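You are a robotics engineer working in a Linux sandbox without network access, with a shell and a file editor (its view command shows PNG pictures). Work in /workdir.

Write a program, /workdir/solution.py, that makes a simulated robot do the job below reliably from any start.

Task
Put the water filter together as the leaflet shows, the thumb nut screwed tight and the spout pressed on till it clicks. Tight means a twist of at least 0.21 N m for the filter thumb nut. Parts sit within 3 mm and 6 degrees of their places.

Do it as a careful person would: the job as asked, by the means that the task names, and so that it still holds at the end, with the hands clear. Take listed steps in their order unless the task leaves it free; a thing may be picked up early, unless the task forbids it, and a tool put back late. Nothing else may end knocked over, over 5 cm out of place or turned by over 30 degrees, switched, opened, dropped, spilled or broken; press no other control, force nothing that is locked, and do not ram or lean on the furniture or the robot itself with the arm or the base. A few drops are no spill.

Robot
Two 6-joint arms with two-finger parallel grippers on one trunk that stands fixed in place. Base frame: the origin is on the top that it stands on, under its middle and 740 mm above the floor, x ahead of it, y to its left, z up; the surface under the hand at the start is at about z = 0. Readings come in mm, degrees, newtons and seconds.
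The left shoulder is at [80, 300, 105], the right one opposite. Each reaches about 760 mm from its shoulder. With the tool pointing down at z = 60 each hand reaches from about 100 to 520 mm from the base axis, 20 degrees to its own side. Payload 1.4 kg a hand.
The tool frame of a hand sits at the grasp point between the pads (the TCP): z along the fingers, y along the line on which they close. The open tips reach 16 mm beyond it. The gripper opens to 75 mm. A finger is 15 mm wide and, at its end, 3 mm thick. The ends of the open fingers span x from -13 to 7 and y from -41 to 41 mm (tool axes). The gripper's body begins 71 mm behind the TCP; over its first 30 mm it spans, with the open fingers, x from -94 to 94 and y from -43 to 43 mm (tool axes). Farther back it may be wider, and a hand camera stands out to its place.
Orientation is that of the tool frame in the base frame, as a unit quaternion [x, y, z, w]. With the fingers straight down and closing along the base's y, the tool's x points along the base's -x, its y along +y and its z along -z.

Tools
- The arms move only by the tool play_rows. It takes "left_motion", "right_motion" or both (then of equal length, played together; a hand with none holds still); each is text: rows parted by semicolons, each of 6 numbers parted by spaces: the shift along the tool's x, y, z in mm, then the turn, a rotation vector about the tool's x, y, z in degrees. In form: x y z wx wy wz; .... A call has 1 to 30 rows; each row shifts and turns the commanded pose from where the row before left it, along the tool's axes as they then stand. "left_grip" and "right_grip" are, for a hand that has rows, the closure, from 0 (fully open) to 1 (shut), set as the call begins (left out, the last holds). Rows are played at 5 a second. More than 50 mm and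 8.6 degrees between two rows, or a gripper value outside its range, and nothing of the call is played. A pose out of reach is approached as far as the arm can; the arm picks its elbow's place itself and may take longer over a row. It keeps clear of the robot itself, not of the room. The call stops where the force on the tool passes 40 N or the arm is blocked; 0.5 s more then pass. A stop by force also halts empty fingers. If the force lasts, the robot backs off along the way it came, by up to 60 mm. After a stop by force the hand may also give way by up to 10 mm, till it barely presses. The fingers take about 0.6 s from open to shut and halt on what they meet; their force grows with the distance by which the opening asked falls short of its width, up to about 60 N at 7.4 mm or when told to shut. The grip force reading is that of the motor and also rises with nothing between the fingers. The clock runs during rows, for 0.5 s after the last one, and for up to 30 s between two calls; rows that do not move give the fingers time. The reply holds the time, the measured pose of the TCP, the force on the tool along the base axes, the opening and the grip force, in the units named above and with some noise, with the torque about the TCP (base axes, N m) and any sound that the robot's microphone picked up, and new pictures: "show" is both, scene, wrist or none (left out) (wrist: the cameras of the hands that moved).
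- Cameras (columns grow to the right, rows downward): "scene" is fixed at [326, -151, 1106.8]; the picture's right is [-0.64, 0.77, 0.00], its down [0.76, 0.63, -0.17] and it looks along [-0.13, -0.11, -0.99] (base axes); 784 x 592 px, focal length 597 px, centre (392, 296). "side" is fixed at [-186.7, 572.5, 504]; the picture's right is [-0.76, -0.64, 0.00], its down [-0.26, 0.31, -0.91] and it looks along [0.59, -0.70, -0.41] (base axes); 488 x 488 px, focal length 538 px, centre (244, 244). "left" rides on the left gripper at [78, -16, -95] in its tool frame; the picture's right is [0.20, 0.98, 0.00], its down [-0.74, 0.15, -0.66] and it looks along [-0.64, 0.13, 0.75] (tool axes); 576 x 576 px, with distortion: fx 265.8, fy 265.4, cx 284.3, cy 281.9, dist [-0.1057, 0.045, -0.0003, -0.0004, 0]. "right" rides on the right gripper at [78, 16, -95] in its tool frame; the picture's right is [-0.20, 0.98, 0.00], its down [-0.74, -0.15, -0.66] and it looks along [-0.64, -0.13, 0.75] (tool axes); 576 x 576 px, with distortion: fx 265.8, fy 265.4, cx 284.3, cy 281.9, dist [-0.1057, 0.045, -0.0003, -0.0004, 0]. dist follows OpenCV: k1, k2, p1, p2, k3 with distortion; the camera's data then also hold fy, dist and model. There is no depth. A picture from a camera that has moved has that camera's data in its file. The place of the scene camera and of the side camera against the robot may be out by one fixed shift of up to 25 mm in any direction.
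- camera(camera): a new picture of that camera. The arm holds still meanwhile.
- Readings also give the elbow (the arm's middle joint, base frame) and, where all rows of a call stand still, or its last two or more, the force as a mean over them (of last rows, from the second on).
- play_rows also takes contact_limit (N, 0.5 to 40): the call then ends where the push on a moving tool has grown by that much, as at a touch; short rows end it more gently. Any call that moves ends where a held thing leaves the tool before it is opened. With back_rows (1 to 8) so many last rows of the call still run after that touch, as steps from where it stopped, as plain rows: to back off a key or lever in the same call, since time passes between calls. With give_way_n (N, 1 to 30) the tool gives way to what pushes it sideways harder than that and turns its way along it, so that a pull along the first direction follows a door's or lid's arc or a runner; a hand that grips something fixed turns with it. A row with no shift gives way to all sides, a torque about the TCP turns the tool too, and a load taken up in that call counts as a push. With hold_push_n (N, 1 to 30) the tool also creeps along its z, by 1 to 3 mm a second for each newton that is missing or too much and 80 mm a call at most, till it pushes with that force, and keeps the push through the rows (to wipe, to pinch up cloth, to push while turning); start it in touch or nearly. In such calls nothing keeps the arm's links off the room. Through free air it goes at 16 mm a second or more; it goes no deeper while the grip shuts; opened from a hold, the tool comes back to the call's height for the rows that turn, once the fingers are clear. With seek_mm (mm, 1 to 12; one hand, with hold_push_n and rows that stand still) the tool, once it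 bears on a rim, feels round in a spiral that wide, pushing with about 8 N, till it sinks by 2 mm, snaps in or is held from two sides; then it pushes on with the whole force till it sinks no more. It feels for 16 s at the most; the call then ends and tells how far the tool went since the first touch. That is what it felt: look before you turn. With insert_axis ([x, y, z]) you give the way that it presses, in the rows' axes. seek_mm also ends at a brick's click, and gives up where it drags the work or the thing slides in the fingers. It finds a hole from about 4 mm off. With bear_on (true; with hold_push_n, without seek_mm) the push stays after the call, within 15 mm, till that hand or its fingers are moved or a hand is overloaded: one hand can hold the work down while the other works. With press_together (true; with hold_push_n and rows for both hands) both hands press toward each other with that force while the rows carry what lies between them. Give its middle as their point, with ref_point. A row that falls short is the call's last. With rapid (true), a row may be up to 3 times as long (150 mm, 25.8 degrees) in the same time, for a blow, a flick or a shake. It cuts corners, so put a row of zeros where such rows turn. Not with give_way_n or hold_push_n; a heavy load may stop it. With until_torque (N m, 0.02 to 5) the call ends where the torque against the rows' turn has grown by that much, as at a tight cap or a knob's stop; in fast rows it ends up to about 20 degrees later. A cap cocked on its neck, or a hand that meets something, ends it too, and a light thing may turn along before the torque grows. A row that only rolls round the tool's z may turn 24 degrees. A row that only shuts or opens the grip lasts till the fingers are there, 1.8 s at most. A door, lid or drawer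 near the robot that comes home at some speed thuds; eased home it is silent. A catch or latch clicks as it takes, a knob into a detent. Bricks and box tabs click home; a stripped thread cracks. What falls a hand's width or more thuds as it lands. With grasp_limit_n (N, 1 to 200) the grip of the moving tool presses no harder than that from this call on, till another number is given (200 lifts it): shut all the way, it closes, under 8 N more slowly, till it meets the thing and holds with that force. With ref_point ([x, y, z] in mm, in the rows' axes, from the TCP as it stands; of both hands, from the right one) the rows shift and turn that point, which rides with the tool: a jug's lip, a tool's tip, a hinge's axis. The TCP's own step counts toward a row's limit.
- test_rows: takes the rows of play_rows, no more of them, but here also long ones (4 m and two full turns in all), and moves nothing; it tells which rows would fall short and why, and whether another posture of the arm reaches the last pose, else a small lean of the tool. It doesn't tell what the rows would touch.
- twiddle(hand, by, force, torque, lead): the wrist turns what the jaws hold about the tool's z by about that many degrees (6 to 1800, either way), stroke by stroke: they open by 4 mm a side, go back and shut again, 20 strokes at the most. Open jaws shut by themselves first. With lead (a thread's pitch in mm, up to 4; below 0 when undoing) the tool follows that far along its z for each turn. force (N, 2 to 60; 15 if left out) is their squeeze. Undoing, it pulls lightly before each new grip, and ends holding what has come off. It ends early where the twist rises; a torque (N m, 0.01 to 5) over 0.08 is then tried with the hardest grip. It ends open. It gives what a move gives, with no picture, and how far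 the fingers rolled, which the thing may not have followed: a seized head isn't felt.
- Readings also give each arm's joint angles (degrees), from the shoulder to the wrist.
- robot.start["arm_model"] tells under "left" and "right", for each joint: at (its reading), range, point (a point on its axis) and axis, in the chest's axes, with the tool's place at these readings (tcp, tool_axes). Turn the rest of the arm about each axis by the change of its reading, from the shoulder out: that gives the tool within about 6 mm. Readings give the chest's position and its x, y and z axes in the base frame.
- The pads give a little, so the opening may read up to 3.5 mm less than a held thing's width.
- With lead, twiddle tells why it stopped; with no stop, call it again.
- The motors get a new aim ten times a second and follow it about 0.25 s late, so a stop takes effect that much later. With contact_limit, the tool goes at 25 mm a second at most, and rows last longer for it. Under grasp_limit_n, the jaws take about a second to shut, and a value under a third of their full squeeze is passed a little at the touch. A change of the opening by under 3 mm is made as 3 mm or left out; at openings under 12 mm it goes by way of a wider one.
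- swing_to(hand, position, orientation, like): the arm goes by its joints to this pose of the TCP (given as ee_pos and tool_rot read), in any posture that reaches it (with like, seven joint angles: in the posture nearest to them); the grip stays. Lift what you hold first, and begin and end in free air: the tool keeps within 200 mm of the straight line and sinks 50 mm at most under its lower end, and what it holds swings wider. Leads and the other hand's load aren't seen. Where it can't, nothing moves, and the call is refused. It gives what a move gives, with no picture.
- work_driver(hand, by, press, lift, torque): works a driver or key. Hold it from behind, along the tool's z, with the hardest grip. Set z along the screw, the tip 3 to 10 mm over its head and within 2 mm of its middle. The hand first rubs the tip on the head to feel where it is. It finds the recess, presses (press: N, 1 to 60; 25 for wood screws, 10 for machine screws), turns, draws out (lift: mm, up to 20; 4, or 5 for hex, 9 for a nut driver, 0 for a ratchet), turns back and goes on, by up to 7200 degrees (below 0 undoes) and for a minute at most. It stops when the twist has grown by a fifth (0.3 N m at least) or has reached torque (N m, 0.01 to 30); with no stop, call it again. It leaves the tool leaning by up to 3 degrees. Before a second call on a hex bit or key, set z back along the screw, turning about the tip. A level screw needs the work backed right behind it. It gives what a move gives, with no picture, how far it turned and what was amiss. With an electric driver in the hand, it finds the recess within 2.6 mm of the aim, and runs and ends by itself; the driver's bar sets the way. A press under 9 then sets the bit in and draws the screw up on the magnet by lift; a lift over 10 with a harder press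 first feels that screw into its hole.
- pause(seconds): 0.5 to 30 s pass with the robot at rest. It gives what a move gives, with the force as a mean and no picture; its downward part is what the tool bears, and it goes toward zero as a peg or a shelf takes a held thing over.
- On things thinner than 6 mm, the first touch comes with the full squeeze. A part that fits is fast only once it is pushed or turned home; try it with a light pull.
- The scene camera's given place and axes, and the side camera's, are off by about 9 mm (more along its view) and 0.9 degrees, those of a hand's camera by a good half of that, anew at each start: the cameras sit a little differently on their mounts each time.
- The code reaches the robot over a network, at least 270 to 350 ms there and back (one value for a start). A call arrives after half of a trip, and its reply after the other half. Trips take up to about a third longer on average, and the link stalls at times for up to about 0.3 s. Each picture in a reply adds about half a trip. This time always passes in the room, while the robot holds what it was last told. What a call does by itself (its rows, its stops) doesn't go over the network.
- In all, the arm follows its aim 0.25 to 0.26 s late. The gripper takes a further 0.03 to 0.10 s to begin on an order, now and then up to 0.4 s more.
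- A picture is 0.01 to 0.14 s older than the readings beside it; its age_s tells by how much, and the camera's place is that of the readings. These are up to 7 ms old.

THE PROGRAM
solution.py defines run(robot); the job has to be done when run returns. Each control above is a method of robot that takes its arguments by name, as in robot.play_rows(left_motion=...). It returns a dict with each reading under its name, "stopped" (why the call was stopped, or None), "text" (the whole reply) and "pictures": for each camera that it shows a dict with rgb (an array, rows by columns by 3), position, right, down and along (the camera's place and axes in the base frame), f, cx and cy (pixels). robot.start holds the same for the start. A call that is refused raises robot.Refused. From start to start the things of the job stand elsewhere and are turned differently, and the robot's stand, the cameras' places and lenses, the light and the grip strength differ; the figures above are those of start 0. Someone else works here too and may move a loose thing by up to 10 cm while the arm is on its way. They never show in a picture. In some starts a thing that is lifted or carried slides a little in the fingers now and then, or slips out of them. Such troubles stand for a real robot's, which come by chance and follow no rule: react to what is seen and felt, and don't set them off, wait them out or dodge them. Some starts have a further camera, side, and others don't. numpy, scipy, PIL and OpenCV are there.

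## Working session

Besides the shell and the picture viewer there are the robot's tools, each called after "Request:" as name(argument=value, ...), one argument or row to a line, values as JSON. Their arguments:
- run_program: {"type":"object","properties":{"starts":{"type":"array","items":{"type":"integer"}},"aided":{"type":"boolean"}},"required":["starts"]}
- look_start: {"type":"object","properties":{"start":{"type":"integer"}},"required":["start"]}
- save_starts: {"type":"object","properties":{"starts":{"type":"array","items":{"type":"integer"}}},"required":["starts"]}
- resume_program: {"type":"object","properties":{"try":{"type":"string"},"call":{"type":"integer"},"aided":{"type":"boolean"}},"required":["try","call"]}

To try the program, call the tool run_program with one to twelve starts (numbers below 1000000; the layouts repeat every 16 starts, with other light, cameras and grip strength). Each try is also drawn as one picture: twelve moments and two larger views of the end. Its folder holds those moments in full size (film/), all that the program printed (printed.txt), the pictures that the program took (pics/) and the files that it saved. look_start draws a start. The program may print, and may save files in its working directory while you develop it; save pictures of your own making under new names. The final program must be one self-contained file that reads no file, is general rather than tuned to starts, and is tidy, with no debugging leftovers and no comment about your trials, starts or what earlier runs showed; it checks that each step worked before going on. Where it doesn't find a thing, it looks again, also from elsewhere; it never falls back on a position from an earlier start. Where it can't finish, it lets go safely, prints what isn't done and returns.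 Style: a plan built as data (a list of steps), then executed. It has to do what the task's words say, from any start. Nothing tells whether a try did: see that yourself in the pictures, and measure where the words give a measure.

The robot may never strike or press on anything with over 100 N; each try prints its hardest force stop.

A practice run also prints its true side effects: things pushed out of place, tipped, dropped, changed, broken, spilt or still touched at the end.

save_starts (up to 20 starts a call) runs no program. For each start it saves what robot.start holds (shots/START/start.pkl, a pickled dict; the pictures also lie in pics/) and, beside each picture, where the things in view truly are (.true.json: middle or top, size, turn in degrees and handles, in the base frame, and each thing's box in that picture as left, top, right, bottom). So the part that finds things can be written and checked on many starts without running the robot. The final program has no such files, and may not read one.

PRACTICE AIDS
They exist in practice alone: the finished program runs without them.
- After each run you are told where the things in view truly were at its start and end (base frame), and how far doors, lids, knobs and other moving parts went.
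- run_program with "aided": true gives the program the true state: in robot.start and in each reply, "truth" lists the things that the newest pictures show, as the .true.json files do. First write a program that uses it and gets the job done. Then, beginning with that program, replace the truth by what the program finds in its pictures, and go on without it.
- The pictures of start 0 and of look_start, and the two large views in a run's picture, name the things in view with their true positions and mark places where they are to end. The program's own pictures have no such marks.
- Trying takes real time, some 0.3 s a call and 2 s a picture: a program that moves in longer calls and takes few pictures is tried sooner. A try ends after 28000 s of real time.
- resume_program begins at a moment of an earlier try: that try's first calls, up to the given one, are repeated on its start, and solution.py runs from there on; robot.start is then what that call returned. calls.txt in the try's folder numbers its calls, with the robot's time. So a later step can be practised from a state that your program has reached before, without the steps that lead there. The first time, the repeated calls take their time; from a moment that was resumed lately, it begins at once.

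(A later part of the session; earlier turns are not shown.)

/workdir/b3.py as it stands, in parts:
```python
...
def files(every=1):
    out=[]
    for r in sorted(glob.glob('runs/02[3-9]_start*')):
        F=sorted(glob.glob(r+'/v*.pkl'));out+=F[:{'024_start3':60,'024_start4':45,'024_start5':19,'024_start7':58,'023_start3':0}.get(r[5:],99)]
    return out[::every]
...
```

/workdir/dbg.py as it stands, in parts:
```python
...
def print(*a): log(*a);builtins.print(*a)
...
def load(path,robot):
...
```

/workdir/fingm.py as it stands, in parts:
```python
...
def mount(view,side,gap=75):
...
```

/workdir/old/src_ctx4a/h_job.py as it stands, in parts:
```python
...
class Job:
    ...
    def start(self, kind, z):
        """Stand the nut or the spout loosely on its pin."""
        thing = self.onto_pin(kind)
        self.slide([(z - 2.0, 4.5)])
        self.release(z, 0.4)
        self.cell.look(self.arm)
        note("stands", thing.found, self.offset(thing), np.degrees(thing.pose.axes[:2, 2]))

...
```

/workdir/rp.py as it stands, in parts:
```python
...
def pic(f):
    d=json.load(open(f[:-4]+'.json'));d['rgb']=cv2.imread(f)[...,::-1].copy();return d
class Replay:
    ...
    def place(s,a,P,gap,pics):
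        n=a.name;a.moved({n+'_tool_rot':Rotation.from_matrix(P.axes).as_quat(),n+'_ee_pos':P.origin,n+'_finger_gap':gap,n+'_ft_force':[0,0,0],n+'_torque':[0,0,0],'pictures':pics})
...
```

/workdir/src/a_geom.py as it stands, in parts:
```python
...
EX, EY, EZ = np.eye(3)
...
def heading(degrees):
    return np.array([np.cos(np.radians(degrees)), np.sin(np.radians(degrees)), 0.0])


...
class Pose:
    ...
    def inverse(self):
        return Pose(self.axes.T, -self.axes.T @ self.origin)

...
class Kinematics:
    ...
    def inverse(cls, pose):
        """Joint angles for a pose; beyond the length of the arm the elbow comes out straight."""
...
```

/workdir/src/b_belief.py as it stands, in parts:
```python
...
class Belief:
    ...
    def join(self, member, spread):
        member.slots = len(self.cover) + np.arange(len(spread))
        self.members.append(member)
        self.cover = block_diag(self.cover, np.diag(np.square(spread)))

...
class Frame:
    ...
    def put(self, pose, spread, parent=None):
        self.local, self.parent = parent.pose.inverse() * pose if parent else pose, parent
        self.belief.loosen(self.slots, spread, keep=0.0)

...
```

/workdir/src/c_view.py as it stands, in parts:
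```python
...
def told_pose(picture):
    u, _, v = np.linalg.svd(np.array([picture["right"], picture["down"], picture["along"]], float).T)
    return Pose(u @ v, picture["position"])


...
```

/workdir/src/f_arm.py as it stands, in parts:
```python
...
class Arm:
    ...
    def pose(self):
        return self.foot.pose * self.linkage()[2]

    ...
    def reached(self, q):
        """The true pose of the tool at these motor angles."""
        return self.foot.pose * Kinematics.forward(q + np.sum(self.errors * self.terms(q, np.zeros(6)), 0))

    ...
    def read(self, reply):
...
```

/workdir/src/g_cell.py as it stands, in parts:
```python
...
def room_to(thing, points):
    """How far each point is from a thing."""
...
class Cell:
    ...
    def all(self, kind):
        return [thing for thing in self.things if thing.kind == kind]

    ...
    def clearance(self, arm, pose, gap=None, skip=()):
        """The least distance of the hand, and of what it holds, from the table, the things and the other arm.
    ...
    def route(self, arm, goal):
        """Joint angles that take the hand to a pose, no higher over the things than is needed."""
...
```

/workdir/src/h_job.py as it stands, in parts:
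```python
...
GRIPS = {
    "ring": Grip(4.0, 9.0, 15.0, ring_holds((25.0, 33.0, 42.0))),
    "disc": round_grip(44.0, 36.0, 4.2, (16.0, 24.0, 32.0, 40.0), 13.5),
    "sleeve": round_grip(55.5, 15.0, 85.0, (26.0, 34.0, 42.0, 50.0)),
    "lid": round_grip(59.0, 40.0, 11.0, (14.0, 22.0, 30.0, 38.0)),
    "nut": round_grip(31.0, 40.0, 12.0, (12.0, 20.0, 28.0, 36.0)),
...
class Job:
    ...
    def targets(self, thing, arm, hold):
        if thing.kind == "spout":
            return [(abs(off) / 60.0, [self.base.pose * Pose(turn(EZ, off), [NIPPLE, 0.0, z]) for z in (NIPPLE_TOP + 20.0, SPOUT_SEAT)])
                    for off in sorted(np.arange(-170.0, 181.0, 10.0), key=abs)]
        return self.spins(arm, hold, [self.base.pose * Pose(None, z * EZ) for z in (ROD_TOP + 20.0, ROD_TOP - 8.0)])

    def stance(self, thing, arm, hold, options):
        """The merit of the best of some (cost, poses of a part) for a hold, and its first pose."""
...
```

```bash
cd /workdir && cat src/d_shapes.py; cat t45.py t46.py t47.py t49.py
```

```text
# ---------------------------------------------------------------- shapes

class Shape:
    """Edges of a thing as short pieces, and the upright tubes that it fills.

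    A piece with a radius is the outline of a round bar. An edge shows where one of its two
    faces is turned to the camera; a soft edge only where the other one is turned away.
    `gains` weigh the steps in brightness, red to green and yellow to blue at its edges,
    `fuzz` is the error of their place in pixels, and `least` the share of them that has to match.
    """

    def __init__(self, height, radius, turns=None, gains=(1.0, 1.0, 1.0), fuzz=0.5, least=0.55):
        self.height, self.radius, self.gains, self.fuzz, self.least = height, radius, gains, fuzz, least
        self.turns, self.turned = turns, turns is not None
        self.pieces = np.zeros((0, 14))
        self.tubes = []
        self.hull = []
        self.coats = []
        self.postures = []

    def curve(self, points, radius=0.0, faces=None):
        points = np.asarray(points, float)
        half = np.diff(points, axis=0) / 2.0
        outward = np.cross(half, EZ) / np.linalg.norm(half, axis=1, keepdims=True)
        normals = {"up": EZ + 0 * half, "down": -EZ + 0 * half, "out": outward, "in": -outward, "any": 0 * half}
        first, second, *soft = (faces or "any any").split()
        for signed in (radius, -radius) if radius else (0.0,):
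            rows = np.c_[points[:-1] + half, half, np.full(len(half), signed), normals[first], normals[second], np.full(len(half), len(soft))]
            self.pieces = np.vstack([self.pieces, rows])
        return self

    def circle(self, radius, z, faces=None, x=0.0, bar=0.0, density=1.3):
        count = int(np.clip(radius * density, 10, 40))
        return self.curve([heading(a) * radius / np.cos(np.pi / count) + [x, 0.0, z]
                           for a in np.linspace(0.0, 360.0, count + 1)], bar, faces)

    def bar(self, radius, low, high, x=0.0, step=6.0):
        count = max(int((high - low) / step + 0.5), 1)
        return self.curve([[x, 0.0, z] for z in np.linspace(low, high, count + 1)], radius)

    def solid(self, radius, low, high, x=0.0, bore=0.0):
        self.tubes.append((x, bore, radius, low, high))
        return self

    def post(self, radius, low, high, x=0.0, bore=0.0, foot="out down", chamfer=0.0):
        self.bar(radius, low, high, x).circle(radius - chamfer, high, "up out", x)
        if foot:
            self.circle(radius - chamfer, low, foot, x)
        if bore:
            self.circle(bore, high, "up up", x)
        return self.solid(radius, low, high, x, bore)

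    def oblong(self, length, width, corner, z, faces, x=0.0, step=8.0):
        """A rectangle with round corners."""
        points = []
        for k, (sx, sy) in enumerate([(1, 1), (-1, 1), (-1, -1), (1, -1)]):
            centre = np.array([x + sx * (length / 2 - corner), sy * (width / 2 - corner), z])
            points += [centre + corner * heading(90 * k + a) for a in np.linspace(0, 90, 6)]
            side = (width if k % 2 else length) - 2 * corner
            shares = np.linspace(0, side, int(side / step) + 1)[1:-1]
            points += list(points[-1] + np.outer(shares, heading(90 * k + 180)))
        return self.curve(points + points[:1], 0.0, faces)

    def paint(self, colour, radii, z, x=0.0, count=8):
        """Points on circles at which the thing has this colour."""
        self.coats.append((colour, np.array([heading(a + 20.0 * r) * r + [x, 0.0, z] for r in radii
                                             for a in np.arange(count) * 360.0 / count])))
        return self

    def bulk(self, radius, low, high, x=0.0):
        """Room that the hand has to keep out of, though it hides nothing."""
        self.hull.append((x, 0.0, radius, low, high))
        return self

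    def topples(self, height, tilt=90.0, spins=(0.0,)):
        """It may also lie on its side, with the middle of its axis at this height."""
        self.postures = [Pose(turn(EY, tilt) @ turn(EZ, spin), height * EZ) * Pose(None, -self.height / 2.0 * EZ) for spin in spins]
        return self

    def facing(self, eye):
        """Edge points and whether they show, for an eye given in the shape's own axes."""
        middle, half, radius = self.pieces[:, :3], self.pieces[:, 3:6], self.pieces[:, 6:7]
        sight = eye - middle
        sight = sight / np.linalg.norm(sight, axis=-1, keepdims=True)
        across = np.cross(half, sight)
        breadth = np.linalg.norm(across, axis=-1, keepdims=True)
        away, toward = np.sort([np.sum(sight * self.pieces[:, k:k + 3], -1) for k in (7, 10)], axis=0)
        turned = (toward > 0.08) & ((away < 0.05) | (self.pieces[:, 13] == 0.0))
        plain = ~self.pieces[:, 7:].any(1)
        slanted = breadth[..., 0] > 0.25 * np.linalg.norm(half, axis=1)
        return middle + radius * across / (breadth + 1e-9), (plain | turned) & slanted

    def hides(self, eye, points, slack):
        """Which of the points, given in the shape's own axes, lie behind its tubes."""
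        hidden = np.zeros(len(points), bool)
        ray = eye - points
        ray[:, 2] += 1e-9
        for x, inner, outer, low, high in self.tubes:
            ends = np.sort((np.array([[low - slack], [high + slack]]) - points[:, 2]) / ray[:, 2], axis=0)
            ends = np.clip(ends, 0.0, 1.0)
            flat = points[:, :2] - [x, 0.0]
            nearest = np.clip(-np.sum(flat * ray[:, :2], 1) / np.sum(ray[:, :2] ** 2, 1), *ends)
            reach = [np.linalg.norm(flat + t[:, None] * ray[:, :2], axis=1) for t in (*ends, nearest)]
            hidden |= (ends[1] > ends[0]) & (reach[2] < outer + slack) & (np.maximum(*reach[:2]) > inner - slack)
        return hidden


def tray_shape():
    shape = Shape(18.0, 110.0, (180.0, 7.5), (0.5, 0.5, 0.5))
    shape.oblong(225.4, 265.9, 13.0, 17.6, "in in", step=14.0).oblong(223.2, 265.5, 13.0, 0.7, "out out", step=14.0)
    return shape.paint("slate", (35, 70, 100), TRAY_FLOOR, count=12)


def cartridge(colour, radius, bore):
    return Shape(30.0, 22.0).post(radius, 0.2, 29.8, bore=bore).paint(colour, (11, 17), 30.0).topples(radius)


def disc_shape():
    shape = Shape(7.0, 22.0, gains=(0.3, 1.0, 2.0)).bar(22.1, 1.0, 6.0).solid(22.0, 0.6, 6.85, bore=6.5)
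    shape.circle(22.0, 6.85, "up out soft", density=2.0).circle(21.85, 0.6, "out down", density=2.0)
    return shape.paint("blue", (8, 20), 7.0)


def sleeve_shape():
    shape = Shape(116.0, 28.0, gains=(2.5, 2.5, 2.5), fuzz=1.3, least=0.46).bar(28.0, 0.0, 115.0)
    return shape.circle(27.8, 115.3).circle(27.9, 0.0, "out out").bulk(28.0, 0.0, 116.0).topples(28.0)


def plate_shape():
    """The base without its rod."""
    shape = Shape(164.0, 70.0, (360.0, 15.0))
    shape.oblong(149.2, 99.4, 26.0, 20.1, "up out", 19.5).oblong(148.0, 98.8, 26.0, 0.2, "out out", 19.5)
    shape.post(35.0, 22.0, 31.9, bore=30.4, foot="out out")
    shape.post(3.1, 27.0, 38.7, NIPPLE, foot=None).circle(9.9, 25.5, "up up", NIPPLE)
    shape.paint("white", (41,), 22.0).paint("white", (17,), 22.0, NIPPLE)
    return shape.bulk(55.0, 0.0, 22.0).bulk(55.0, 0.0, 22.0, 42.0)


def base_shape():
    shape = plate_shape().bar(5.9, 28.0, 131.0).circle(5.8, 131.0, "up out soft").solid(5.9, 28.0, 131.0)
    return shape.bar(3.9, 137.0, 162.0).circle(3.9, 134.6, "out out").circle(3.0, 164.0, "up out").solid(3.9, 131.0, 163.5)


def spout_shape():
    shape = Shape(120.0, 14.0, (360.0, 30.0)).bar(8.8, 0.0, 24.0).solid(8.8, 0.0, 24.0)
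    shape.circle(8.7, 0.2, "out down", density=3.2).circle(8.8, 24.2, "up out", density=2.3)
    shape.bar(3.7, 30.0, 96.0, step=11.0).solid(3.7, 24.0, 102.0)
    shape.bar(3.7, 88.0, 96.0, 40.4).circle(3.7, 87.5, "out down", 40.4).solid(3.7, 87.5, 102.0, 40.4)
    arch = np.array([[20.2 - 20.2 * np.cos(a), 0.0, 96.0 + 20.2 * np.sin(a)] for a in np.linspace(0, np.pi, 11)])
    for x, _, z in arch[2:-2]:
        shape.solid(3.2, z - 2.5, z + 2.5, x)
    shape.curve(arch, 3.7).bulk(4.0, 108.0, 119.0, 11.0).bulk(4.0, 108.0, 119.0, 29.0)
    return shape.topples(6.9, 93.0, (90.0, -90.0))


def finger_shape(gap, side):
    """The outlines of both fingers as the hand's own camera sees them."""
    lines = [(-1, (-4.3, 0.4, 17.9), (-55.6, -2.6, -39.0), 20), (-1, (4.9, -7.3, -9.3), (4.8, -3.1, 13.9), 6),
             (-1, (5.1, -25.1, -53.2), (5.2, -8.7, -14.4), 16), (-1, (4.8, -25.4, -60.4), (4.9, -25.3, -54.4), 4),
             (1, (-49.7, 2.1, -33.4), (-7.6, -0.5, 13.1), 18), (1, (-4.5, 0.0, 15.5), (3.4, 0.1, 15.8), 3),
             (1, (5.2, 2.9, 13.5), (5.3, 6.9, -9.8), 8), (1, (5.6, 8.3, -14.7), (5.6, 22.1, -47.4), 14),
             (1, (4.6, 23.6, -50.1), (4.3, 23.9, -62.7), 6)]
    shape = Shape(0.0, 0.0)
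    for finger, start, end, count in lines:
        shape.curve((np.linspace(start, end, count + 1) + [0.0, finger * gap / 2, 0.0]) * [1, side, 1])
    return shape


def hand_blocks(gap):
    """The hand as a few convex blocks, in the tool's axes."""
    tip = np.array([[-5, 0, 17], [5, 0, 17], [5, 3.5, 17], [-5, 3.5, 17], [6, 9, -12], [-60, 0, -42], [6, 0, -72]])
    root = np.array([[6, 9, -12], [6, 26, -53], [6, 27, -72], [-60, 0, -42], [-60, 25, -72], [-75, 0, -72], [6, 0, -72]])
    body = np.array([[x, y, z] for x in (-94, 0) for y in (-60, -30, 0, 30, 60) for z in (-62, -110)], float)
    return [(block + [0, gap / 2, 0]) * [1, finger, 1] for block in (tip, root) for finger in (-1, 1)] + [body]


def hand_balls(gap, side):
    """The hand as balls (x, y, z, radius) in the tool's axes."""
    finger = np.array([[2, 1.5, 14, 2], [-3, 1.5, 14, 2], [2, 2.5, 5, 3], [-10, 2.5, 6, 3],
                       [1, 3.5, -8, 4], [-21, 3.5, -8, 4], [-1, 7, -24, 7], [-18, 7, -24, 7],
                       [-33, 7, -24, 7], [-4, 11, -42, 10], [-26, 11, -42, 10], [-48, 11, -42, 10],
                       [-6, 14, -58, 12], [-34, 14, -58, 12], [-62, 14, -58, 12], [-82, 10, -62, 11]])
    body = [[x, y, -75.0, 13.0] for x in np.linspace(-82, -6, 6) for y in np.linspace(-33, 33, 5)]
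    wrist = [[-44, 0, -125, 45], [-44, 0, -170, 45]]
    camera = [[25, 5 * -side, -125, 14], [55, 10 * -side, -115, 14], [84, 16 * -side, -103, 19]]
    return np.vstack([(finger + [0, gap / 2, 0, 0]) * [1, f, 1, 1] for f in (-1, 1)] + [body, wrist, camera])


OPEN = 75.0
TIPS = np.array([-2.0, 0.0, 11.0])
NIPPLE = 72.0
FAINT = ("sleeve", "spout")
TRAY_FLOOR, RIBS = 6.0, 13.0
SHAPES = {
    "tray": tray_shape(),
    "ribs": Shape(RIBS, 0.0).curve([[9, -28, RIBS], [9, 28, RIBS]]).curve([[-9, -28, RIBS], [-9, 28, RIBS]]),
    "base": base_shape(),
    "plate": plate_shape(),
    "ring": Shape(4.0, 28.0).circle(25.7, 2.2, bar=2.3).paint("red", (26,), 3.0, count=16).bulk(28.0, 0.0, 4.0),
    "disc": disc_shape(),
    "carbon cartridge": cartridge("black", 22.1, 7.1),
    "resin cartridge": cartridge("orange", 22.2, 7.0),
    "mineral cartridge": cartridge("white", 22.3, 6.4),
    "sleeve": sleeve_shape(),
    "lid": Shape(16.0, 29.5).post(29.7, 6.4, 15.1, bore=4.35, chamfer=0.3).paint("white", (12, 25), 16.0),
    "nut": Shape(20.0, 16.0, least=0.48).post(15.85, 3.65, 17.9, chamfer=0.5).paint("black", (7, 12), 18.0).topples(15.85),
    "spout": spout_shape(),
}


exec(open('/workdir/off.py').read())
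import re
class Cam: parent=1
def getview(run,n):
    p,ax,o,op,th,_=pickle.load(open('/workdir/runs/%s/v%03d.pkl'%(run,n),'rb'))
    c=Cam();c.pose=Pose(ax,o);v=View(p,c);v.open=op.astype(np.float32)
    v.th={t[0]:Pose(t[1],t[2]) for t in th}
    return v
RUNS=[r.split('/')[-1] for r in sorted(glob.glob('/workdir/runs/03[1379]_start*')) if '031_start38' not in r]
def phases(run):
    L=open('/workdir/runs/%s/log.txt'%run).read()
    s=L.split('== step 8')[1].split('== step 9')[0]
    ns=lambda t:[int(x) for x in re.findall(r'look (\d+)',t)]
    a,b=s.rsplit('   gap',1)
    return dict(before=ns(s)[0]-1,approach=ns(a)[-2:],held=ns(b)[:-1],seat=ns(b)[-1])
if __name__=='__main__':
    rows=[]
    for run,k in (('031_start32',1),('033_start38',1),('039_start59',1),('033_start42',0),('033_start38',3),('033_start42','seat'),('033_start42','before')):
        ph=phases(run);v=getview(run,ph['held'][k] if isinstance(k,int) else ph[k])
        im=v.rgb[::-1,::-1][246:566,208:408];s=cv2.GaussianBlur(im.astype(np.float32),(0,0),1.0)
        c=(s[...,2]+s[...,1]-2*s[...,0])/2;c=np.clip(128+(c-np.median(c))*8,0,255).astype(np.uint8)
        rows.append(np.vstack([im[...,::-1],np.dstack([c]*3)]))
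    cv2.imwrite('/workdir/v/a.png',cv2.resize(np.hstack(rows),None,fx=1.1,fy=1.1))
exec(open('/workdir/t45.py').read().split("if __name__")[0])
def tinted(r=28.0,top=115.5,low=0.0):
    s=Shape(116.0,28.0)
    ring=np.array([heading(a)*r for a in np.linspace(0,360,37)])
    for way in (1,-1):
        s.curve(ring[::way]+low*EZ,0.0,"out out").curve(ring[::way]+top*EZ,0.0,"in in")
    s.bar(r,low,top);neg=s.pieces[:,6]<0;s.pieces[neg,3:7]*=-1
    return s
def greyof(v):
    px=v.smooth[::6,::6].reshape(-1,3);l=px.mean(1);p=(np.ptp(px,axis=1)<.25*l)&(l>np.median(l))&(px.max(1)<250)
    return np.median(px[p],axis=0) if p.any() else np.full(3,170.)
def field(v,w,wb,sig,n0):
    g=greyof(v);k=np.array(w)*(g.mean()/g)**wb
    t=cv2.GaussianBlur(v.smooth@k.astype(np.float32),(0,0),sig)
    d=np.dstack([cv2.Sobel(t,cv2.CV_32F,*d,scale=.125) for d in((1,0),(0,1))])
    return d/np.sqrt((d**2).sum(-1,keepdims=True)+n0**2)
def score(v,F,shape,axes,origins):
    back=v.eye.inverse();pts,fac=shape.facing(axes.T@(v.eye.origin-origins.mean(0)))
    px,_,n=v.trace(back(origins[:,None]+pts[fac]@axes.T),shape.pieces[fac,3:6]@axes.T@v.eye.axes)
    return (sample(F,px)*n).sum(-1),shape.pieces[fac],sample(v.open,px)
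if __name__=='__main__':
    S=tinted();V=[(r,n,getview(r,n)) for r in RUNS for n in phases(r)['held'][1:3]]
    for w,wb,sig,n0 in (((-1,.5,.5),0,1.,.7),((-1,.5,.5),1,1.,.7),((-1,1,0),1,1.,.7),((-1,0,1),1,1.,.7),((-1,.5,.5),1,1.6,.5),((-1,.5,.5),1,.5,1.)):
        out=[]
        for r,n,v in V:
            F=field(v,w,wb,sig,n0);P=v.th['sleeve'];o=P.origin+np.mgrid[-3:4,-3:4,-3:4].reshape(3,-1).T*1.
            s,pc,op=score(v,F,S,P.axes,o);parts=[pc[:,6]!=0,(pc[:,6]==0)&(pc[:,2]<5),(pc[:,6]==0)&(pc[:,2]>100)]
            m=np.array([s[:,p].mean(1) for p in parts]);k=np.argmax(np.abs(m).sum(0));out.append(m[:,k])
        out=np.array(out);print(w,wb,sig,n0,'median',np.round(100*np.median(out,0)),'10%',np.round(100*np.percentile(np.abs(out),10,0)),'min',np.round(100*np.abs(out).min(0)))
exec(open('/workdir/t46.py').read().split("\nif __name__")[0])
S=tinted()
def scan(v,F,tool,local,angles,slides):
    res=[]
    for a in angles:
        sw=Pose(turn(EY,a),TIPS)*Pose(None,-TIPS)*local
        axes,o=tool.axes@sw.axes,tool(sw.origin+slides)
        s,pc,op=score(v,F,S,axes,o);parts=[pc[:,6]!=0,(pc[:,6]==0)&(pc[:,2]<5),(pc[:,6]==0)&(pc[:,2]>100)]
        m=np.array([s[:,p].mean(1) for p in parts])
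        res+=[(m[:,k].mean(),a,slides[k],m[:,k],Pose(axes,o[k])) for k in np.argsort(-m.mean(0))[:25]]
    return sorted(res,key=lambda r:-r[0])
if __name__=='__main__':
  for r in RUNS[::2]+['033_start38','039_start48']:
    job=load(r+'/p8',None);arm=job.arm;nominal=job.taken.inverse()*job.source;line=[]
    for n in phases(r)['held'][:4]:
        v=getview(r,n);tool=v.eye*arm.camera.local.inverse();F=field(v,(-1,.5,.5),.7,1.6,.5)
        local=tool.inverse()*v.th['sleeve']
        res=scan(v,F,tool,local,np.arange(-30,31,2.),np.mgrid[-12:13:1.5,:1,-12:13:1.5].reshape(3,-1).T)
        b=res[0];rival=next(x for x in res if np.linalg.norm(x[4].origin-b[4].origin)>12)
        d=nominal.axes.T@((tool.inverse()*b[4]).origin-nominal.origin);out=unit(at_height(nominal.axes.T@EZ,0))
        e=nominal.axes.T@(local.origin-nominal.origin)
        line.append('%2d/%2d (%2d %2d %2d) o%3d z%3d [%2d %2d]'%(100*b[0],100*rival[0],*(100*b[3]),round(d@out),round(d[2]),round(e@out),round(e[2])))
    print(r[1:3],r[9:].ljust(3),*line,sep=' | ')
exec(open('/workdir/rp.py').read())
note=lambda *a:None
R=Replay('038_start59','/workdir/runs/039_start59/start.pkl')
def at(job,n,gap):
    a=job.cell.arms[1];R.place(a,told_pose(pic(R.files[n]))*R.mount['right'].inverse(),gap,{});return a
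def show(c,a,goal):
    sp=c.all('spout')[0];print('start %.1f goal %.1f'%(c.clearance(a,a.pose),c.clearance(a,goal)),'spout',sp.pose.origin)
    for q in c.route(a,goal):
        P=a.reached(q);b=hand_balls(a.gap,a.side)
        if a.held: b=np.vstack([b,thing_balls(a.held)])
        d=room_to(sp,P(b[:,:3]))-b[:,3]
        if d.min()<60: print('  ',P(TIPS),'clr %.1f spout %.1f'%(c.clearance(a,P),d.min()),b[d.argmin()])
job=load('039_start59/p8',None);c=job.cell;a=at(job,289,71.5);lid=c.all('lid')[0]
m,_,g=job.choose(lid,lid.pose);goal=lid.pose*g;print(m,bearing(goal.axes[:,2]));show(c,a,c.raised(a,goal,goal.origin[2]+54))
job=load('039_start59/p7',None);c=job.cell;a=at(job,222,55);sl=c.all('sleeve')[0]
sl.put(a.pose*GRIPS['sleeve'].holds[2].inverse(),np.zeros(6),a);a.held=sl;job.arm=a;hold=sl.local.inverse()
show(c,a,job.stance(sl,a,hold,job.targets(sl,a,hold))[1]*hold)
```

```bash
cd /workdir && cat src/f_arm.py src/b_belief.py; cat xf.py xs.py dbg.py off.py mk.sh
```

```text
# ---------------------------------------------------------------- arms

class Trouble(Exception):
    """A step cannot be done."""


class Mishap(Trouble):
    """A step went wrong in a way that a new attempt may put right."""


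class Arm:
    """One arm: where its hand truly is, and how to lead its joints through their friction."""

    BAND = np.array([0.48, 0.38, 1.07, 1.2, 0.8, 0.8])
    BAND_PER_LOAD = np.array([0.0, 0.14, 0.0, 0.0, 1.6, 0.0])
    SAG = np.array([0.0, 0.07, 0.22, 0.28, 0.48, 0.0])
    LASH = np.array([0.18, 0.05, 0.03, 0.06, 0.2, 0.05])
    SLACK = np.array([0.07, 0.04, 0.04, 0.08, 0.1, 0.1])
    STIFFNESS = np.array([80.0, 80.0, 80.0, 30.0, 30.0, 30.0])

    def __init__(self, robot, belief, name):
        self.robot, self.belief, self.name = robot, belief, name
        self.side = 1 if name == "left" else -1
        self.stand = np.round(robot.start["chest position"]) + [60.0, 300.0 * self.side, 0.0]
        self.foot = Frame(belief, Pose(turn(EY, -0.6), self.stand), [8.0, 4.0, 2.0, 0.35, 0.7, 0.05])
        self.errors = np.array([np.zeros(6), self.SAG, self.LASH, np.zeros(6)])
        belief.join(self, np.r_[0.6, 0.8, 1.2, 2.0, 1.8, 2.8, 0.4 * self.SAG, 0.5 * self.LASH, self.SLACK])
        self.bias, self.drag, self.lean = np.zeros((3, 6))
        self.doubt = np.diag(np.repeat([0.0, 0.3, 0.15], 6) ** 2)
        self.restart(robot.start, 0.2)
        mount = self.read_pose.inverse() * told_pose(robot.start["pictures"][name])
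        self.camera = Frame(belief, mount, [4.5, 3.5, 5.0, 0.35, 0.35, 0.35], self)
        self.fingers = Thing(belief, "fingers", Pose(), np.zeros(6), self, finger_shape(OPEN, self.side))
        self.held, self.other, self.finger_looks, self.parked, self.heard = None, None, 0, False, ""

    # -- the true pose

    def shift(self, step):
        self.errors += step.reshape(4, 6)
        self.links = None

    def terms(self, q, lean):
        """What each row of `errors` is multiplied by: offset, sag, backlash and slack."""
        return np.array([np.ones(6), Kinematics.loads(q), -lean, np.ones(6)])

    def angles(self):
        return self.q + np.sum(self.errors * self.terms(self.q, self.lean), 0)

    def linkage(self):
        if self.links is None:
            self.links = Kinematics.linkage(self.angles())
        return self.links

    @property
    def pose(self):
        return self.foot.pose * self.linkage()[2]

    def jacobian(self):
        points, axes, tool = self.linkage()
        turned = self.foot.pose.axes
        joints = np.vstack([turned @ np.radians(np.cross(axes, tool.origin - points)).T, turned @ axes.T])
        result = levered(self.foot.jacobian(), turned @ tool.origin)
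        result[:, self.slots] = np.hstack([joints * term for term in self.terms(self.q, self.lean)])
        return result

    def aim(self, pose):
        """The motor angles at which the tool truly has this pose."""
        links = Kinematics.inverse(self.foot.pose.inverse() * pose)
        return links - np.sum(self.errors * self.terms(links, np.zeros(6)), 0)

    def reached(self, q):
        """The true pose of the tool at these motor angles."""
        return self.foot.pose * Kinematics.forward(q + np.sum(self.errors * self.terms(q, np.zeros(6)), 0))

    def trimmed(self, goal, point, tilt=0.8, yaw=6.0):
        """A pose close to the goal that asks no joint for a step too small to free it.

        `point` is the spot of the tool that matters most; `tilt` and `yaw` are the degrees
        that count as much as a third of a millimetre there.
        """
        want, have = Kinematics.inverse(self.foot.pose.inverse() * goal), self.angles()
        points, axes, tool = Kinematics.linkage(want)
        effect = np.vstack([np.radians(np.cross(axes, tool(point) - points)).T * 3.0, axes.T / [[tilt], [tilt], [yaw]]])
        choices = []
        for moving in map(np.array, product((False, True), repeat=6)):
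            miss = have - want
            miss[moving] = np.linalg.lstsq(effect[:, moving], -effect[:, ~moving] @ miss[~moving], rcond=None)[0]
            if np.all(np.abs(want + miss - have)[moving] > 0.3):
                choices.append((np.sum((effect @ miss) ** 2) + np.sum((0.15 * effect[:, moving]) ** 2), want + miss))
        return self.foot.pose * Kinematics.forward(min(choices, key=lambda choice: choice[0])[1])

    # -- driving

    def read(self, reply):
        self.reply = dict(reply, pictures=dict(reply.get("pictures") or {}))
        self.read_pose = Pose(Rotation.from_quat(reply[self.name + "_tool_rot"]).as_matrix(), reply[self.name + "_ee_pos"])
        self.gap = reply[self.name + "_finger_gap"]
        self.force = np.array(reply[self.name + "_ft_force"], float)
        self.torque = np.array(reply[self.name + "_torque"], float)
        self.q = Kinematics.inverse(Pose(self.read_pose.axes, self.read_pose.origin - self.stand))
        self.links = None

    def moved(self, reply):
        """Take in the reply to a call that may have moved the arm."""
        before = self.q
        self.read(reply)
        self.heard += str(reply.get("heard", ""))
        travel = self.q - before
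        self.lean = np.clip(self.lean + travel / 0.25, -1.0, 1.0)
        keep = np.exp(-np.abs(travel) / 6.0 - 0.03)
        self.errors[3] *= keep
        self.belief.loosen(self.slots[18:], self.SLACK * np.sqrt(1 - keep ** 2), keep)

    def send(self, commands, grip=None, **options):
        """Play a list of commanded joint angles as rows; tell whether all were played."""
        poses = [Kinematics.forward(q) for q in [self.command] + list(commands)]
        steps = [a.inverse() * b for a, b in zip(poses, poses[1:])]
        options[self.name + "_motion"] = "; ".join(
            " ".join("%.3f" % v for v in np.r_[step.origin, rotvec(step.axes)]) for step in steps)
        if grip is not None:
            options[self.name + "_grip"] = float(np.clip(1.0 - grip / OPEN, 0.0, 1.0))
        self.moved(self.robot.play_rows(**options))
        moving, self.command = np.any(commands[-1] != self.command), np.array(commands[-1])
        stop = self.reply["stopped"] or next((value for key, value in self.reply.items() if "out of reach" in key), None)
        if stop:
            for arm in (self, self.other):
                arm.restart(self.reply, 0.6)
            if "short by 0.0 mm" in str(stop):
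                self.command = Kinematics.inverse(Pose(self.read_pose.axes, poses[-1].origin))
            if "until_torque" not in options and (moving or self.reply["stopped"]):
                raise Mishap("the %s arm was stopped (%s)" % (self.name, stop))
        return not stop

    def restart(self, reply, spread):
        """Take the commanded pose to be the measured one, give or take some degrees a joint."""
        self.read(reply)
        self.command, twists = self.q.copy(), Kinematics.twists(self.q)
        self.doubt[:6] = self.doubt[:, :6] = 0.0
        self.doubt[:6, :6] = twists @ twists.T * spread ** 2

    def band(self, q):
        """By how much a command has to lead each joint to move it against its friction."""
        return self.BAND + self.BAND_PER_LOAD * np.abs(Kinematics.loads(q)) + self.drag

    def learn(self, sense, stuck, travel):
        """Update the commanded pose, and the joints' bias and drag, from those last led in `sense`."""
        drift = np.r_[np.zeros(6), 3.0, 10.0, 10.0, 10.0, 3.0, 3.0, np.ones(6)] * 1e-4
        self.doubt += np.diag(drift) * min(travel + 3.0, 25.0)
        rows = np.c_[np.linalg.inv(Kinematics.twists(self.q)), np.eye(6), np.diag(sense)][sense != 0.0]
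        miss = (self.command - self.q - self.bias - sense * (self.band(self.q) + 0.15 * stuck))[sense != 0.0]
        scatter = rows @ self.doubt @ rows.T
        gain = self.doubt @ rows.T @ np.linalg.inv(scatter + np.diag(0.04 + 0.01 * miss ** 2 / (0.04 + np.diag(scatter))))
        twist, bias, drag = (gain @ miss).reshape(3, 6)
        self.doubt -= gain @ rows @ self.doubt
        self.command = Kinematics.inverse(Pose().nudged(-twist) * Kinematics.forward(self.command))
        self.bias, self.drag = self.bias + bias, np.clip(self.drag + drag, -0.6 * self.BAND, 1.5 * self.BAND)

    def follow(self, path, wait=0, rest=3, free=np.inf, **options):
        """Take the joints through a list of angles, leading each by its dead band.

        The bands are learnt from moves that end within `free` mm, and so have met nothing.
        """
        start = self.q.copy()
        commands, sense, run = [], np.zeros(6), np.zeros(6)
        last = start - self.errors[2] * self.lean
        for q in path:
            moving = np.abs(q - last) > 0.08
            now = np.where(moving, np.sign(q - last), sense)
            run = np.where(now == sense, run, 0.0) + np.abs(q - last) * moving
            sense, last = now, np.where(moving, q, last)
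            lead = np.where(sense, q + sense * (self.band(q) + self.errors[2]), start)
            commands.append(np.clip(lead + self.bias, Kinematics.LOW + 0.3, Kinematics.HIGH - 0.3))
        pace = 2.8 if options.get("rapid") else 1.0
        commands = [self.command] * wait + self.spaced(commands, pace) + [commands[-1]] * rest
        whole, self.parked = True, False
        while whole and commands:
            count = len(commands) if len(commands) <= 30 else 26
            whole, commands = self.send(commands[:count], **options), commands[count:]
        if whole and np.linalg.norm(self.reached(path[-1])(TIPS) - self.pose(TIPS)) < free:
            self.learn(sense * (run > 0.2), np.abs(self.q - start) < 0.1, np.abs(self.q - start).max())
        return whole

    def spaced(self, commands, pace=1.0):
        """The same commands with further ones between them, so that no row is too long."""
        result, last = [], self.command
        for q in commands:
            step = Kinematics.forward(q).minus(Kinematics.forward(last))
            count = int(max(np.linalg.norm(step[:3]) / 42.0, np.linalg.norm(step[3:]) / 7.5, np.abs(q - last).max() / 9.0) / pace) + 1
            result += [last + (q - last) * (k + 1) / count for k in range(count)]
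            last = q
        return result

    def line(self, start, end, speed):
        """Joint angles along a straight line, a set for each row, slowing down toward the end."""
        step = end.minus(start)
        count = int(max(np.linalg.norm(step[:3]) / speed, np.linalg.norm(step[3:]) / 6.0)) + 1
        shares = [(k + 1) / count for k in range(count - 1)] + [1 - 0.35 / count, 1 - 0.1 / count, 1.0]
        return [self.aim(start.nudged(step * share)) for share in shares]

    def glide(self, pose, speed=20.0, **options):
        if Kinematics.margin(self.aim(pose)) < -3.0:
            raise Mishap("the %s arm does not reach far enough" % self.name)
        return self.follow(self.line(self.pose, pose, speed), **options)

    def settle(self, goal, point, within, yaw=6.0):
        """Bring a point of the tool to its place in a pose, correcting what a first move leaves over."""
        for _ in range(3):
            self.glide(self.trimmed(goal, point, yaw=yaw), 8.0, free=8.0)
            if np.linalg.norm((self.pose(point) - goal(point)) / within) < 1.0:
                break

    def grip(self, width, rows=5, **options):
        return self.send([self.command] * rows, grip=width, **options)

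    def bearing_down(self, q, force):
        """The motor angles that press the fingertips straight down with a force, against something at `q`."""
        points, axes, tool = Kinematics.linkage(q)
        levers = np.cross(axes, tool(TIPS) - points)[:, 2] / 1000.0
        return q - np.degrees(force * levers / self.STIFFNESS)

    def balls(self, pose):
        """The arm with its tool at a pose, as balls (x, y, z, radius) in the room."""
        joints = self.foot.pose(Kinematics.linkage(self.aim(pose))[0][[0, 2, 3]])
        links = np.vstack([np.linspace(joints[0], joints[1], 5), np.linspace(joints[1], joints[2], 6)])
        hand = hand_balls(self.gap, self.side)[::3]
        return np.vstack([np.c_[links, np.full(len(links), 50.0)], np.c_[pose(hand[:, :3]), hand[:, 3] + 10.0]])


# ---------------------------------------------------------------- what is known, and how well

class Belief:
    """The joint covariance of everything that the pictures refine: arms, cameras and things."""

    def __init__(self):
        self.members = []
        self.cover = np.zeros((0, 0))

    def join(self, member, spread):
        member.slots = len(self.cover) + np.arange(len(spread))
        self.members.append(member)
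        self.cover = block_diag(self.cover, np.diag(np.square(spread)))

    def shift(self, step):
        for member in self.members:
            member.shift(step[member.slots])

    def loosen(self, slots, spread, keep=1.0):
        factor = np.ones(len(self.cover))
        factor[slots] = keep
        self.cover *= np.outer(factor, factor)
        self.cover[slots, slots] += np.square(spread)


def levered(jacobian, lever):
    """The Jacobian of a point that rides on a frame, `lever` away from its origin."""
    return np.vstack([jacobian[:3] + np.radians(np.cross(jacobian[3:].T, lever).T), jacobian[3:]])


class Frame:
    """An uncertain placement, in the room or riding on a parent."""

    def __init__(self, belief, local, spread, parent=None):
        self.belief, self.local, self.parent = belief, local, parent
        belief.join(self, spread)

    @property
    def pose(self):
        return self.parent.pose * self.local if self.parent else self.local

    def shift(self, step):
        self.local = self.local.nudged(step)

    def put(self, pose, spread, parent=None):
        self.local, self.parent = parent.pose.inverse() * pose if parent else pose, parent
        self.belief.loosen(self.slots, spread, keep=0.0)

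    def loosen(self, spread, pivot=None):
        """Allow for a further shift, and a turn about a pivot (in the parent's axes)."""
        root = levered(np.diag(spread), np.zeros(3) if pivot is None else self.local.origin - pivot)
        self.belief.cover[np.ix_(self.slots, self.slots)] += root @ root.T

    def jacobian(self):
        """Shift and turn of the frame, in the room's axes, for each entry of the belief."""
        result, axes = np.zeros((6, len(self.belief.cover))), np.eye(3)
        if self.parent:
            axes = self.parent.pose.axes
            result = levered(self.parent.jacobian(), axes @ self.local.origin)
        result[:, self.slots] = block_diag(axes, axes)
        return result




LOAD,FROM,UPTO=None,0,16
def run(robot):
    robot=Spy(robot)
    job=load(LOAD,robot) if LOAD else Job(Cell(robot))
    t0=time.process_time()
    for k in range(FROM,UPTO):
        log('== step',k,PLAN[k][0],'call',DBG['calls'],'t %.0f'%(DBG.get('last') or {}).get('time',0),'cpu %.0f'%(time.process_time()-t0))
        try:
            carry_out(job,*PLAN[k])
        except (Trouble,robot.Refused) as e:
            print('STOPPED',k,repr(e)); save(job,'fail')
            with suppress(Trouble,robot.Refused): job.leave_off()
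            return
        if k==0: report(job.cell)
        save(job,'p%d'%k)
    print('DONE t %.0f'%DBG['last']['time'])

# emulated slips (development only): kind -> (lift, sideways shift, tilt)
SLIPS={'ring':(60,14,0),'disc':(42,3,0),'carbon cartridge':(70,10,12),'sleeve':(42,0,3),'lid':(42,3,0),'nut':(42,2,0),'spout':(42,2,0)}
_take=Job.take
def take(self,thing,arm,grasp):
    if thing.kind not in SLIPS or getattr(thing,'slipped',False): return _take(self,thing,arm,grasp)
    thing.slipped=True;lift,side,tilt=SLIPS[thing.kind]
    self.approach(thing,arm,grasp);self.seize(thing,grasp)
    self.cell.rise(arm,arm.pose.origin[2]+lift)
    rng=np.random.default_rng(int(arm.pose.origin[0]*100));h=heading(rng.uniform(0,360))
    if side or tilt: arm.glide(arm.pose.nudged(np.r_[side*h,-tilt*heading(arm.q[0]+90)]))
    arm.grip(min(grip_for(thing).open+10,75));arm.held=None;self.lose(thing)
    raise Mishap('EMULATED SLIP')
Job.take=take


LOAD,FROM,UPTO=None,0,16
def run(robot):
    robot=Spy(robot)
    job=load(LOAD,robot) if LOAD else Job(Cell(robot))
    t0=time.process_time()
    for k in range(FROM,UPTO):
        log('== step',k,PLAN[k][0],'call',DBG['calls'],'t %.0f'%(DBG.get('last') or {}).get('time',0),'cpu %.0f'%(time.process_time()-t0))
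        try:
            carry_out(job,*PLAN[k])
        except (Trouble,robot.Refused) as e:
            print('STOPPED',k,repr(e)); save(job,'fail')
            with suppress(Trouble,robot.Refused): job.leave_off()
            return
        if k==0: report(job.cell)
        save(job,'p%d'%k)
    print('DONE t %.0f'%DBG['last']['time'])
# ---- development harness
import pickle, os, time
np.set_printoptions(suppress=True, linewidth=220, precision=1)
KIND={'filter base':'base','seal ring':'ring','strainer disc':'disc','filter sleeve':'sleeve','filter lid':'lid','filter thumb nut':'nut','filter spout':'spout','cartridge tray':'tray','housing tray':'tray'}
DBG=dict(n=0,truth=[],calls=0)
import builtins
def log(*a):
    with open('log.txt','a') as f: builtins.print(*a,file=f)
def print(*a): log(*a);builtins.print(*a)
def truth_pose(t):
    R=turn(EZ,t['yaw']);o=at_height(t['centre'],t['foot_top_z'][0])
    if t['name']=='filter base': o=o-R@[19.8,0,0]
    if t['name']=='filter spout': o=o-R@[17.7,0,0]
    return Pose(R,o)
def truth_of(thing):
    c=[t for t in DBG['truth'] if KIND.get(t['name'],t['name'])==thing.kind and 'foot_top_z' in t]
    return min(c,key=lambda t:np.linalg.norm(truth_pose(t).origin-thing.pose.origin)) if c else None
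class Spy:
    def __init__(self,robot): DBG['truth']=robot.start.get('truth') or []; pickle.dump(dict(robot.start),open('start.pkl','wb')); self.r=robot; self.start=robot.start; self.Refused=robot.Refused
    def __getattr__(self,k):
        if k.startswith('__') or k=='r': raise AttributeError(k)
        f=getattr(self.r,k)
        def g(**kw):
            rep=f(**kw);DBG['calls']+=1
            if rep.get('truth'):
                new=rep['truth'];names=[t['name'] for t in new]
                DBG['truth']=new+[t for t in DBG['truth'] if t['name'] not in names or ('disc' in t['name'] and names.count(t['name'])<3 and min(np.linalg.norm(np.subtract(t['centre'],u['centre'])) for u in new if 'disc' in u['name'])>3 )]
            odd=[str(v)[:150] for kk,v in rep.items() if k!='test_rows' and v and ('reach' in kk or 'sound' in kk or 'heard' in kk or kk=='stopped')]
            if odd: (log if 'torque grew' in odd[0] or odd==['snap'] else print)('  !',DBG['calls'],k,odd)
            DBG['last']=rep
            return rep
        return g
    def __getstate__(self): return {'x':1}
    def __setstate__(self,s): pass
def snap(cell,view,tag):
    im=(255*(view.rgb/255)**0.75).astype(np.uint8);im=cv2.resize(im,None,fx=2,fy=2,interpolation=cv2.INTER_CUBIC)
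    for l in outlines(view,cell.things,cell.things):
        o,w=view.nearest_edges(l.pixels,l.along,l.normals,1,l.thing.shape.gains)
        for p,g in zip(l.pixels,(w>.3)&(np.abs(o)<1)): cv2.circle(im,(int((p[0]+.25)*16),int((p[1]+.25)*16)),8,(0,255,0) if g else (255,0,255),-1,cv2.LINE_AA,3)
    if view.camera is not cell.scene: im=im[::-1,::-1]
    cv2.imwrite('o%03d_%s.jpg'%(DBG['n'],tag),im[...,::-1],[1,88]);DBG['n']+=1
_look=Cell.look
def look(self,arm,*a,**k):
    b=arm.pose;v=_look(self,arm,*a,**k)
    log('   look',DBG['n'],'c%d'%DBG['calls'],arm.name[0],'jump',arm.pose.minus(b),' '.join('%s%.0f'%(t.kind[:2] if t.found else t.kind[:2].upper(),t.match*10) for t in self.things if t.shown>.25))
    pickle.dump((dict(rgb=v.rgb,f=v.focal[0],fy=v.focal[1],cx=v.centre[0]+.5,cy=v.centre[1]+.5,dist=v.radial),v.eye.axes,v.eye.origin,v.open>.5,[(t.kind,t.pose.axes,t.pose.origin,t.found) for t in self.things],DBG['truth']),open('v%03d.pkl'%DBG['n'],'wb'))
    snap(self,v,arm.name[0]);return v
Cell.look=look
def report(cell,rel=None):
    out=[]
    for t in cell.things:
        tt=truth_of(t)
        if tt: out.append('%s%s'%(t.kind[:3],t.pose.origin-truth_pose(tt).origin))
    log('   est-true',' '.join(out))
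def _module():
    import sys,types
    m=types.ModuleType('sol');m.__dict__.update({k:v for k,v in globals().items() if not k.startswith('__')});sys.modules['sol']=m
    for k,v in list(globals().items()):
        if isinstance(v,type) and v.__module__=='<run_path>': v.__module__='sol'
def save(obj,name):
    _module()
    pickle.dump((obj,dict(DBG,last=None)),open(name+'.pkl','wb'));log('saved',name,'at call',DBG['calls'])
def load(path,robot):
    _module()
    obj,d=pickle.load(open('/workdir/runs/'+path+'.pkl','rb'));DBG.update(d)
    cell=getattr(obj,'cell',obj)
    for t in cell.things: t.shape=SHAPES[t.kind]
    for t in cell.things+[a.fingers for a in cell.arms]: t.__dict__.setdefault('fallen',False);t.__dict__.setdefault('hints',[]);t.__dict__.setdefault('home',t.pose.origin);t.__dict__.setdefault('pointing',np.zeros(3))
    for o in [cell]+cell.arms: o.robot=robot
    obj.__dict__.setdefault('shunned',[]);obj.__dict__.setdefault('setbacks',0)
    for t in cell.all('ribs'): t.put(t.pose,np.zeros(6))
    return obj
def note(*a): log('  ',*a)
def note_offset(job,arm,tag=''):
    t=arm.held;b=job.base;cell=job.cell
    J=t.jacobian()[:3]-levered(b.jacobian(),t.pose.origin-b.pose.origin)[:3]
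    R=turn(EZ,arm.q[0]).T
    log('   to',tag,'c%d'%DBG['calls'],np.round(R@(t.pose.origin-b.pose.origin),1),'sd',np.sqrt(np.diag(R@J@cell.belief.cover@J.T@R.T)),'tilt',R[:2,:2]@np.degrees(t.pose.axes[:2,2]),'F',R@arm.force)
_send=Arm.send
def send(self,commands,*a,**k):
    ok=_send(self,commands,*a,**k)
    with open('joints.pkl','ab') as f: pickle.dump((self.name,DBG['calls'],ok,np.array(commands[-1]),self.q.copy(),self.force,self.torque),f)
    return ok
Arm.send=send
# offline access to the dev build:  from off import *
import runpy,glob,sys
_src=''.join(open(f).read() for f in sorted(glob.glob('/workdir/src/*.py')))+open('/workdir/dbg.py').read()
_n=__name__;__name__='<run_path>';exec(_src);__name__=_n;del print
from mont import mont
#!/bin/bash
cd /workdir && cat src/*.py dbg.py $1 > solution.py && python3 -c "import ast;ast.parse(open('solution.py').read())"
```

```bash
cd /workdir && cat > t50.py <<'EOF'
exec(open('/workdir/rp.py').read())
note=lambda *a:None
R=Replay('038_start59','/workdir/runs/039_start59/start.pkl')
def at(job,n,gap):
    a=job.cell.arms[1];R.place(a,told_pose(pic(R.files[n]))*R.mount['right'].inverse(),gap,{});return a
job=load('039_start59/p7',None);c=job.cell;a=at(job,222,55);sl=c.all('sleeve')[0]
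sl.put(a.pose*GRIPS['sleeve'].holds[2].inverse(),np.zeros(6),a);a.held=sl;job.arm=a;hold=sl.local.inverse()
goal=job.stance(sl,a,hold,job.targets(sl,a,hold))[1]*hold
pts=np.array([28*heading(x)+z*EZ for x in range(0,360,6) for z in range(0,117,4)])
print('sleeve',sl.pose.origin,'base',job.base.pose.origin, 'start',c.clearance(a,a.pose),'goal',c.clearance(a,goal))
path=c.route(a,goal)
for q0,q1 in zip(path,path[1:]):
  for s in (0,.5):
    P=a.reached(q0+(q1-q0)*s)*sl.local
    print(P.origin,' '.join('%s %.0f'%(t.kind[:4],room_to(t,P(pts)).min()) for t in c.things if t is not sl and room_to(t,P(pts)).min()<40))
EOF
OMP_NUM_THREADS=1 python3 t50.py; cat mock2.py
```

```text
sleeve [372.1 201.8  43.5] base [ 384.4 -235.6    0.3] start 12.614315586450473 goal -4.473684210526756
[374.4 198.6  45.6] tray 31
[377.9 193.9  48.6] tray 32
[381.3 189.1  51.6] tray 33
[386.7 181.2  56.5] tray 37
[391.8 173.2  61.2] 
[398.5 162.2  67.6] 
[404.8 150.9  73.8] 
[412.  136.9  81.3] spou 39
[418.5 122.6  88.6] spou 39
[425.4 105.9  96.7] 
[431.4  88.9 104.5] 
[437.   69.9 112.7] 
[441.7  50.8 120.6] 
[445.5  30.4 128.4] 
[448.2  10.  135.9] 
[449.7 -10.9 143. ] 
[450.1 -31.7 149.5] 
[449.4 -52.2 155.6] 
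[447.5 -72.4 161. ] 
[444.7 -91.6 165.8] 
[ 440.9 -110.3  170. ] 
[ 436.5 -127.5  173.5] 
[ 431.3 -144.1  176.5] 
[ 426.1 -158.8  178.8] 
[ 420.2 -172.9  180.7] 
[ 414.8 -184.8  182. ] base 33
[ 409.  -196.2  183. ] base 24
[ 404.  -205.2  183.7] base 20
[ 398.8 -214.   184.1] base 20
[ 394.9 -220.3  184.3] base 21
[ 390.9 -226.4  184.4] base 24
[ 388.4 -230.1  184.4] base 27
[ 385.8 -233.7  184.4] base 30
[ 384.9 -234.9  184.4] base 31
s=open('mock.py').read().replace("if t.kind!='tray': t.put(Pose(t.pose.axes,t.pose.origin+np.r_[R.rng.normal(size=2)*15,0]),lying(1))",
"""if t.kind!='tray':
                p=t.middle()+np.r_[R.rng.normal(size=2)*15,0];P=Pose(righted(t.pose.axes),at_height(p,6*(t.kind!='base')+7*(t.kind in ON_RIBS)))
                if t.shape.postures and R.rng.random()<.7: P=Pose(turn(EZ,R.rng.uniform(0,360)),at_height(p,18))*t.shape.postures[0]
                t.put(P,lying(1));t.fallen=P.toppled() or t.fallen and t.kind in ON_RIBS""")
exec(s)
```

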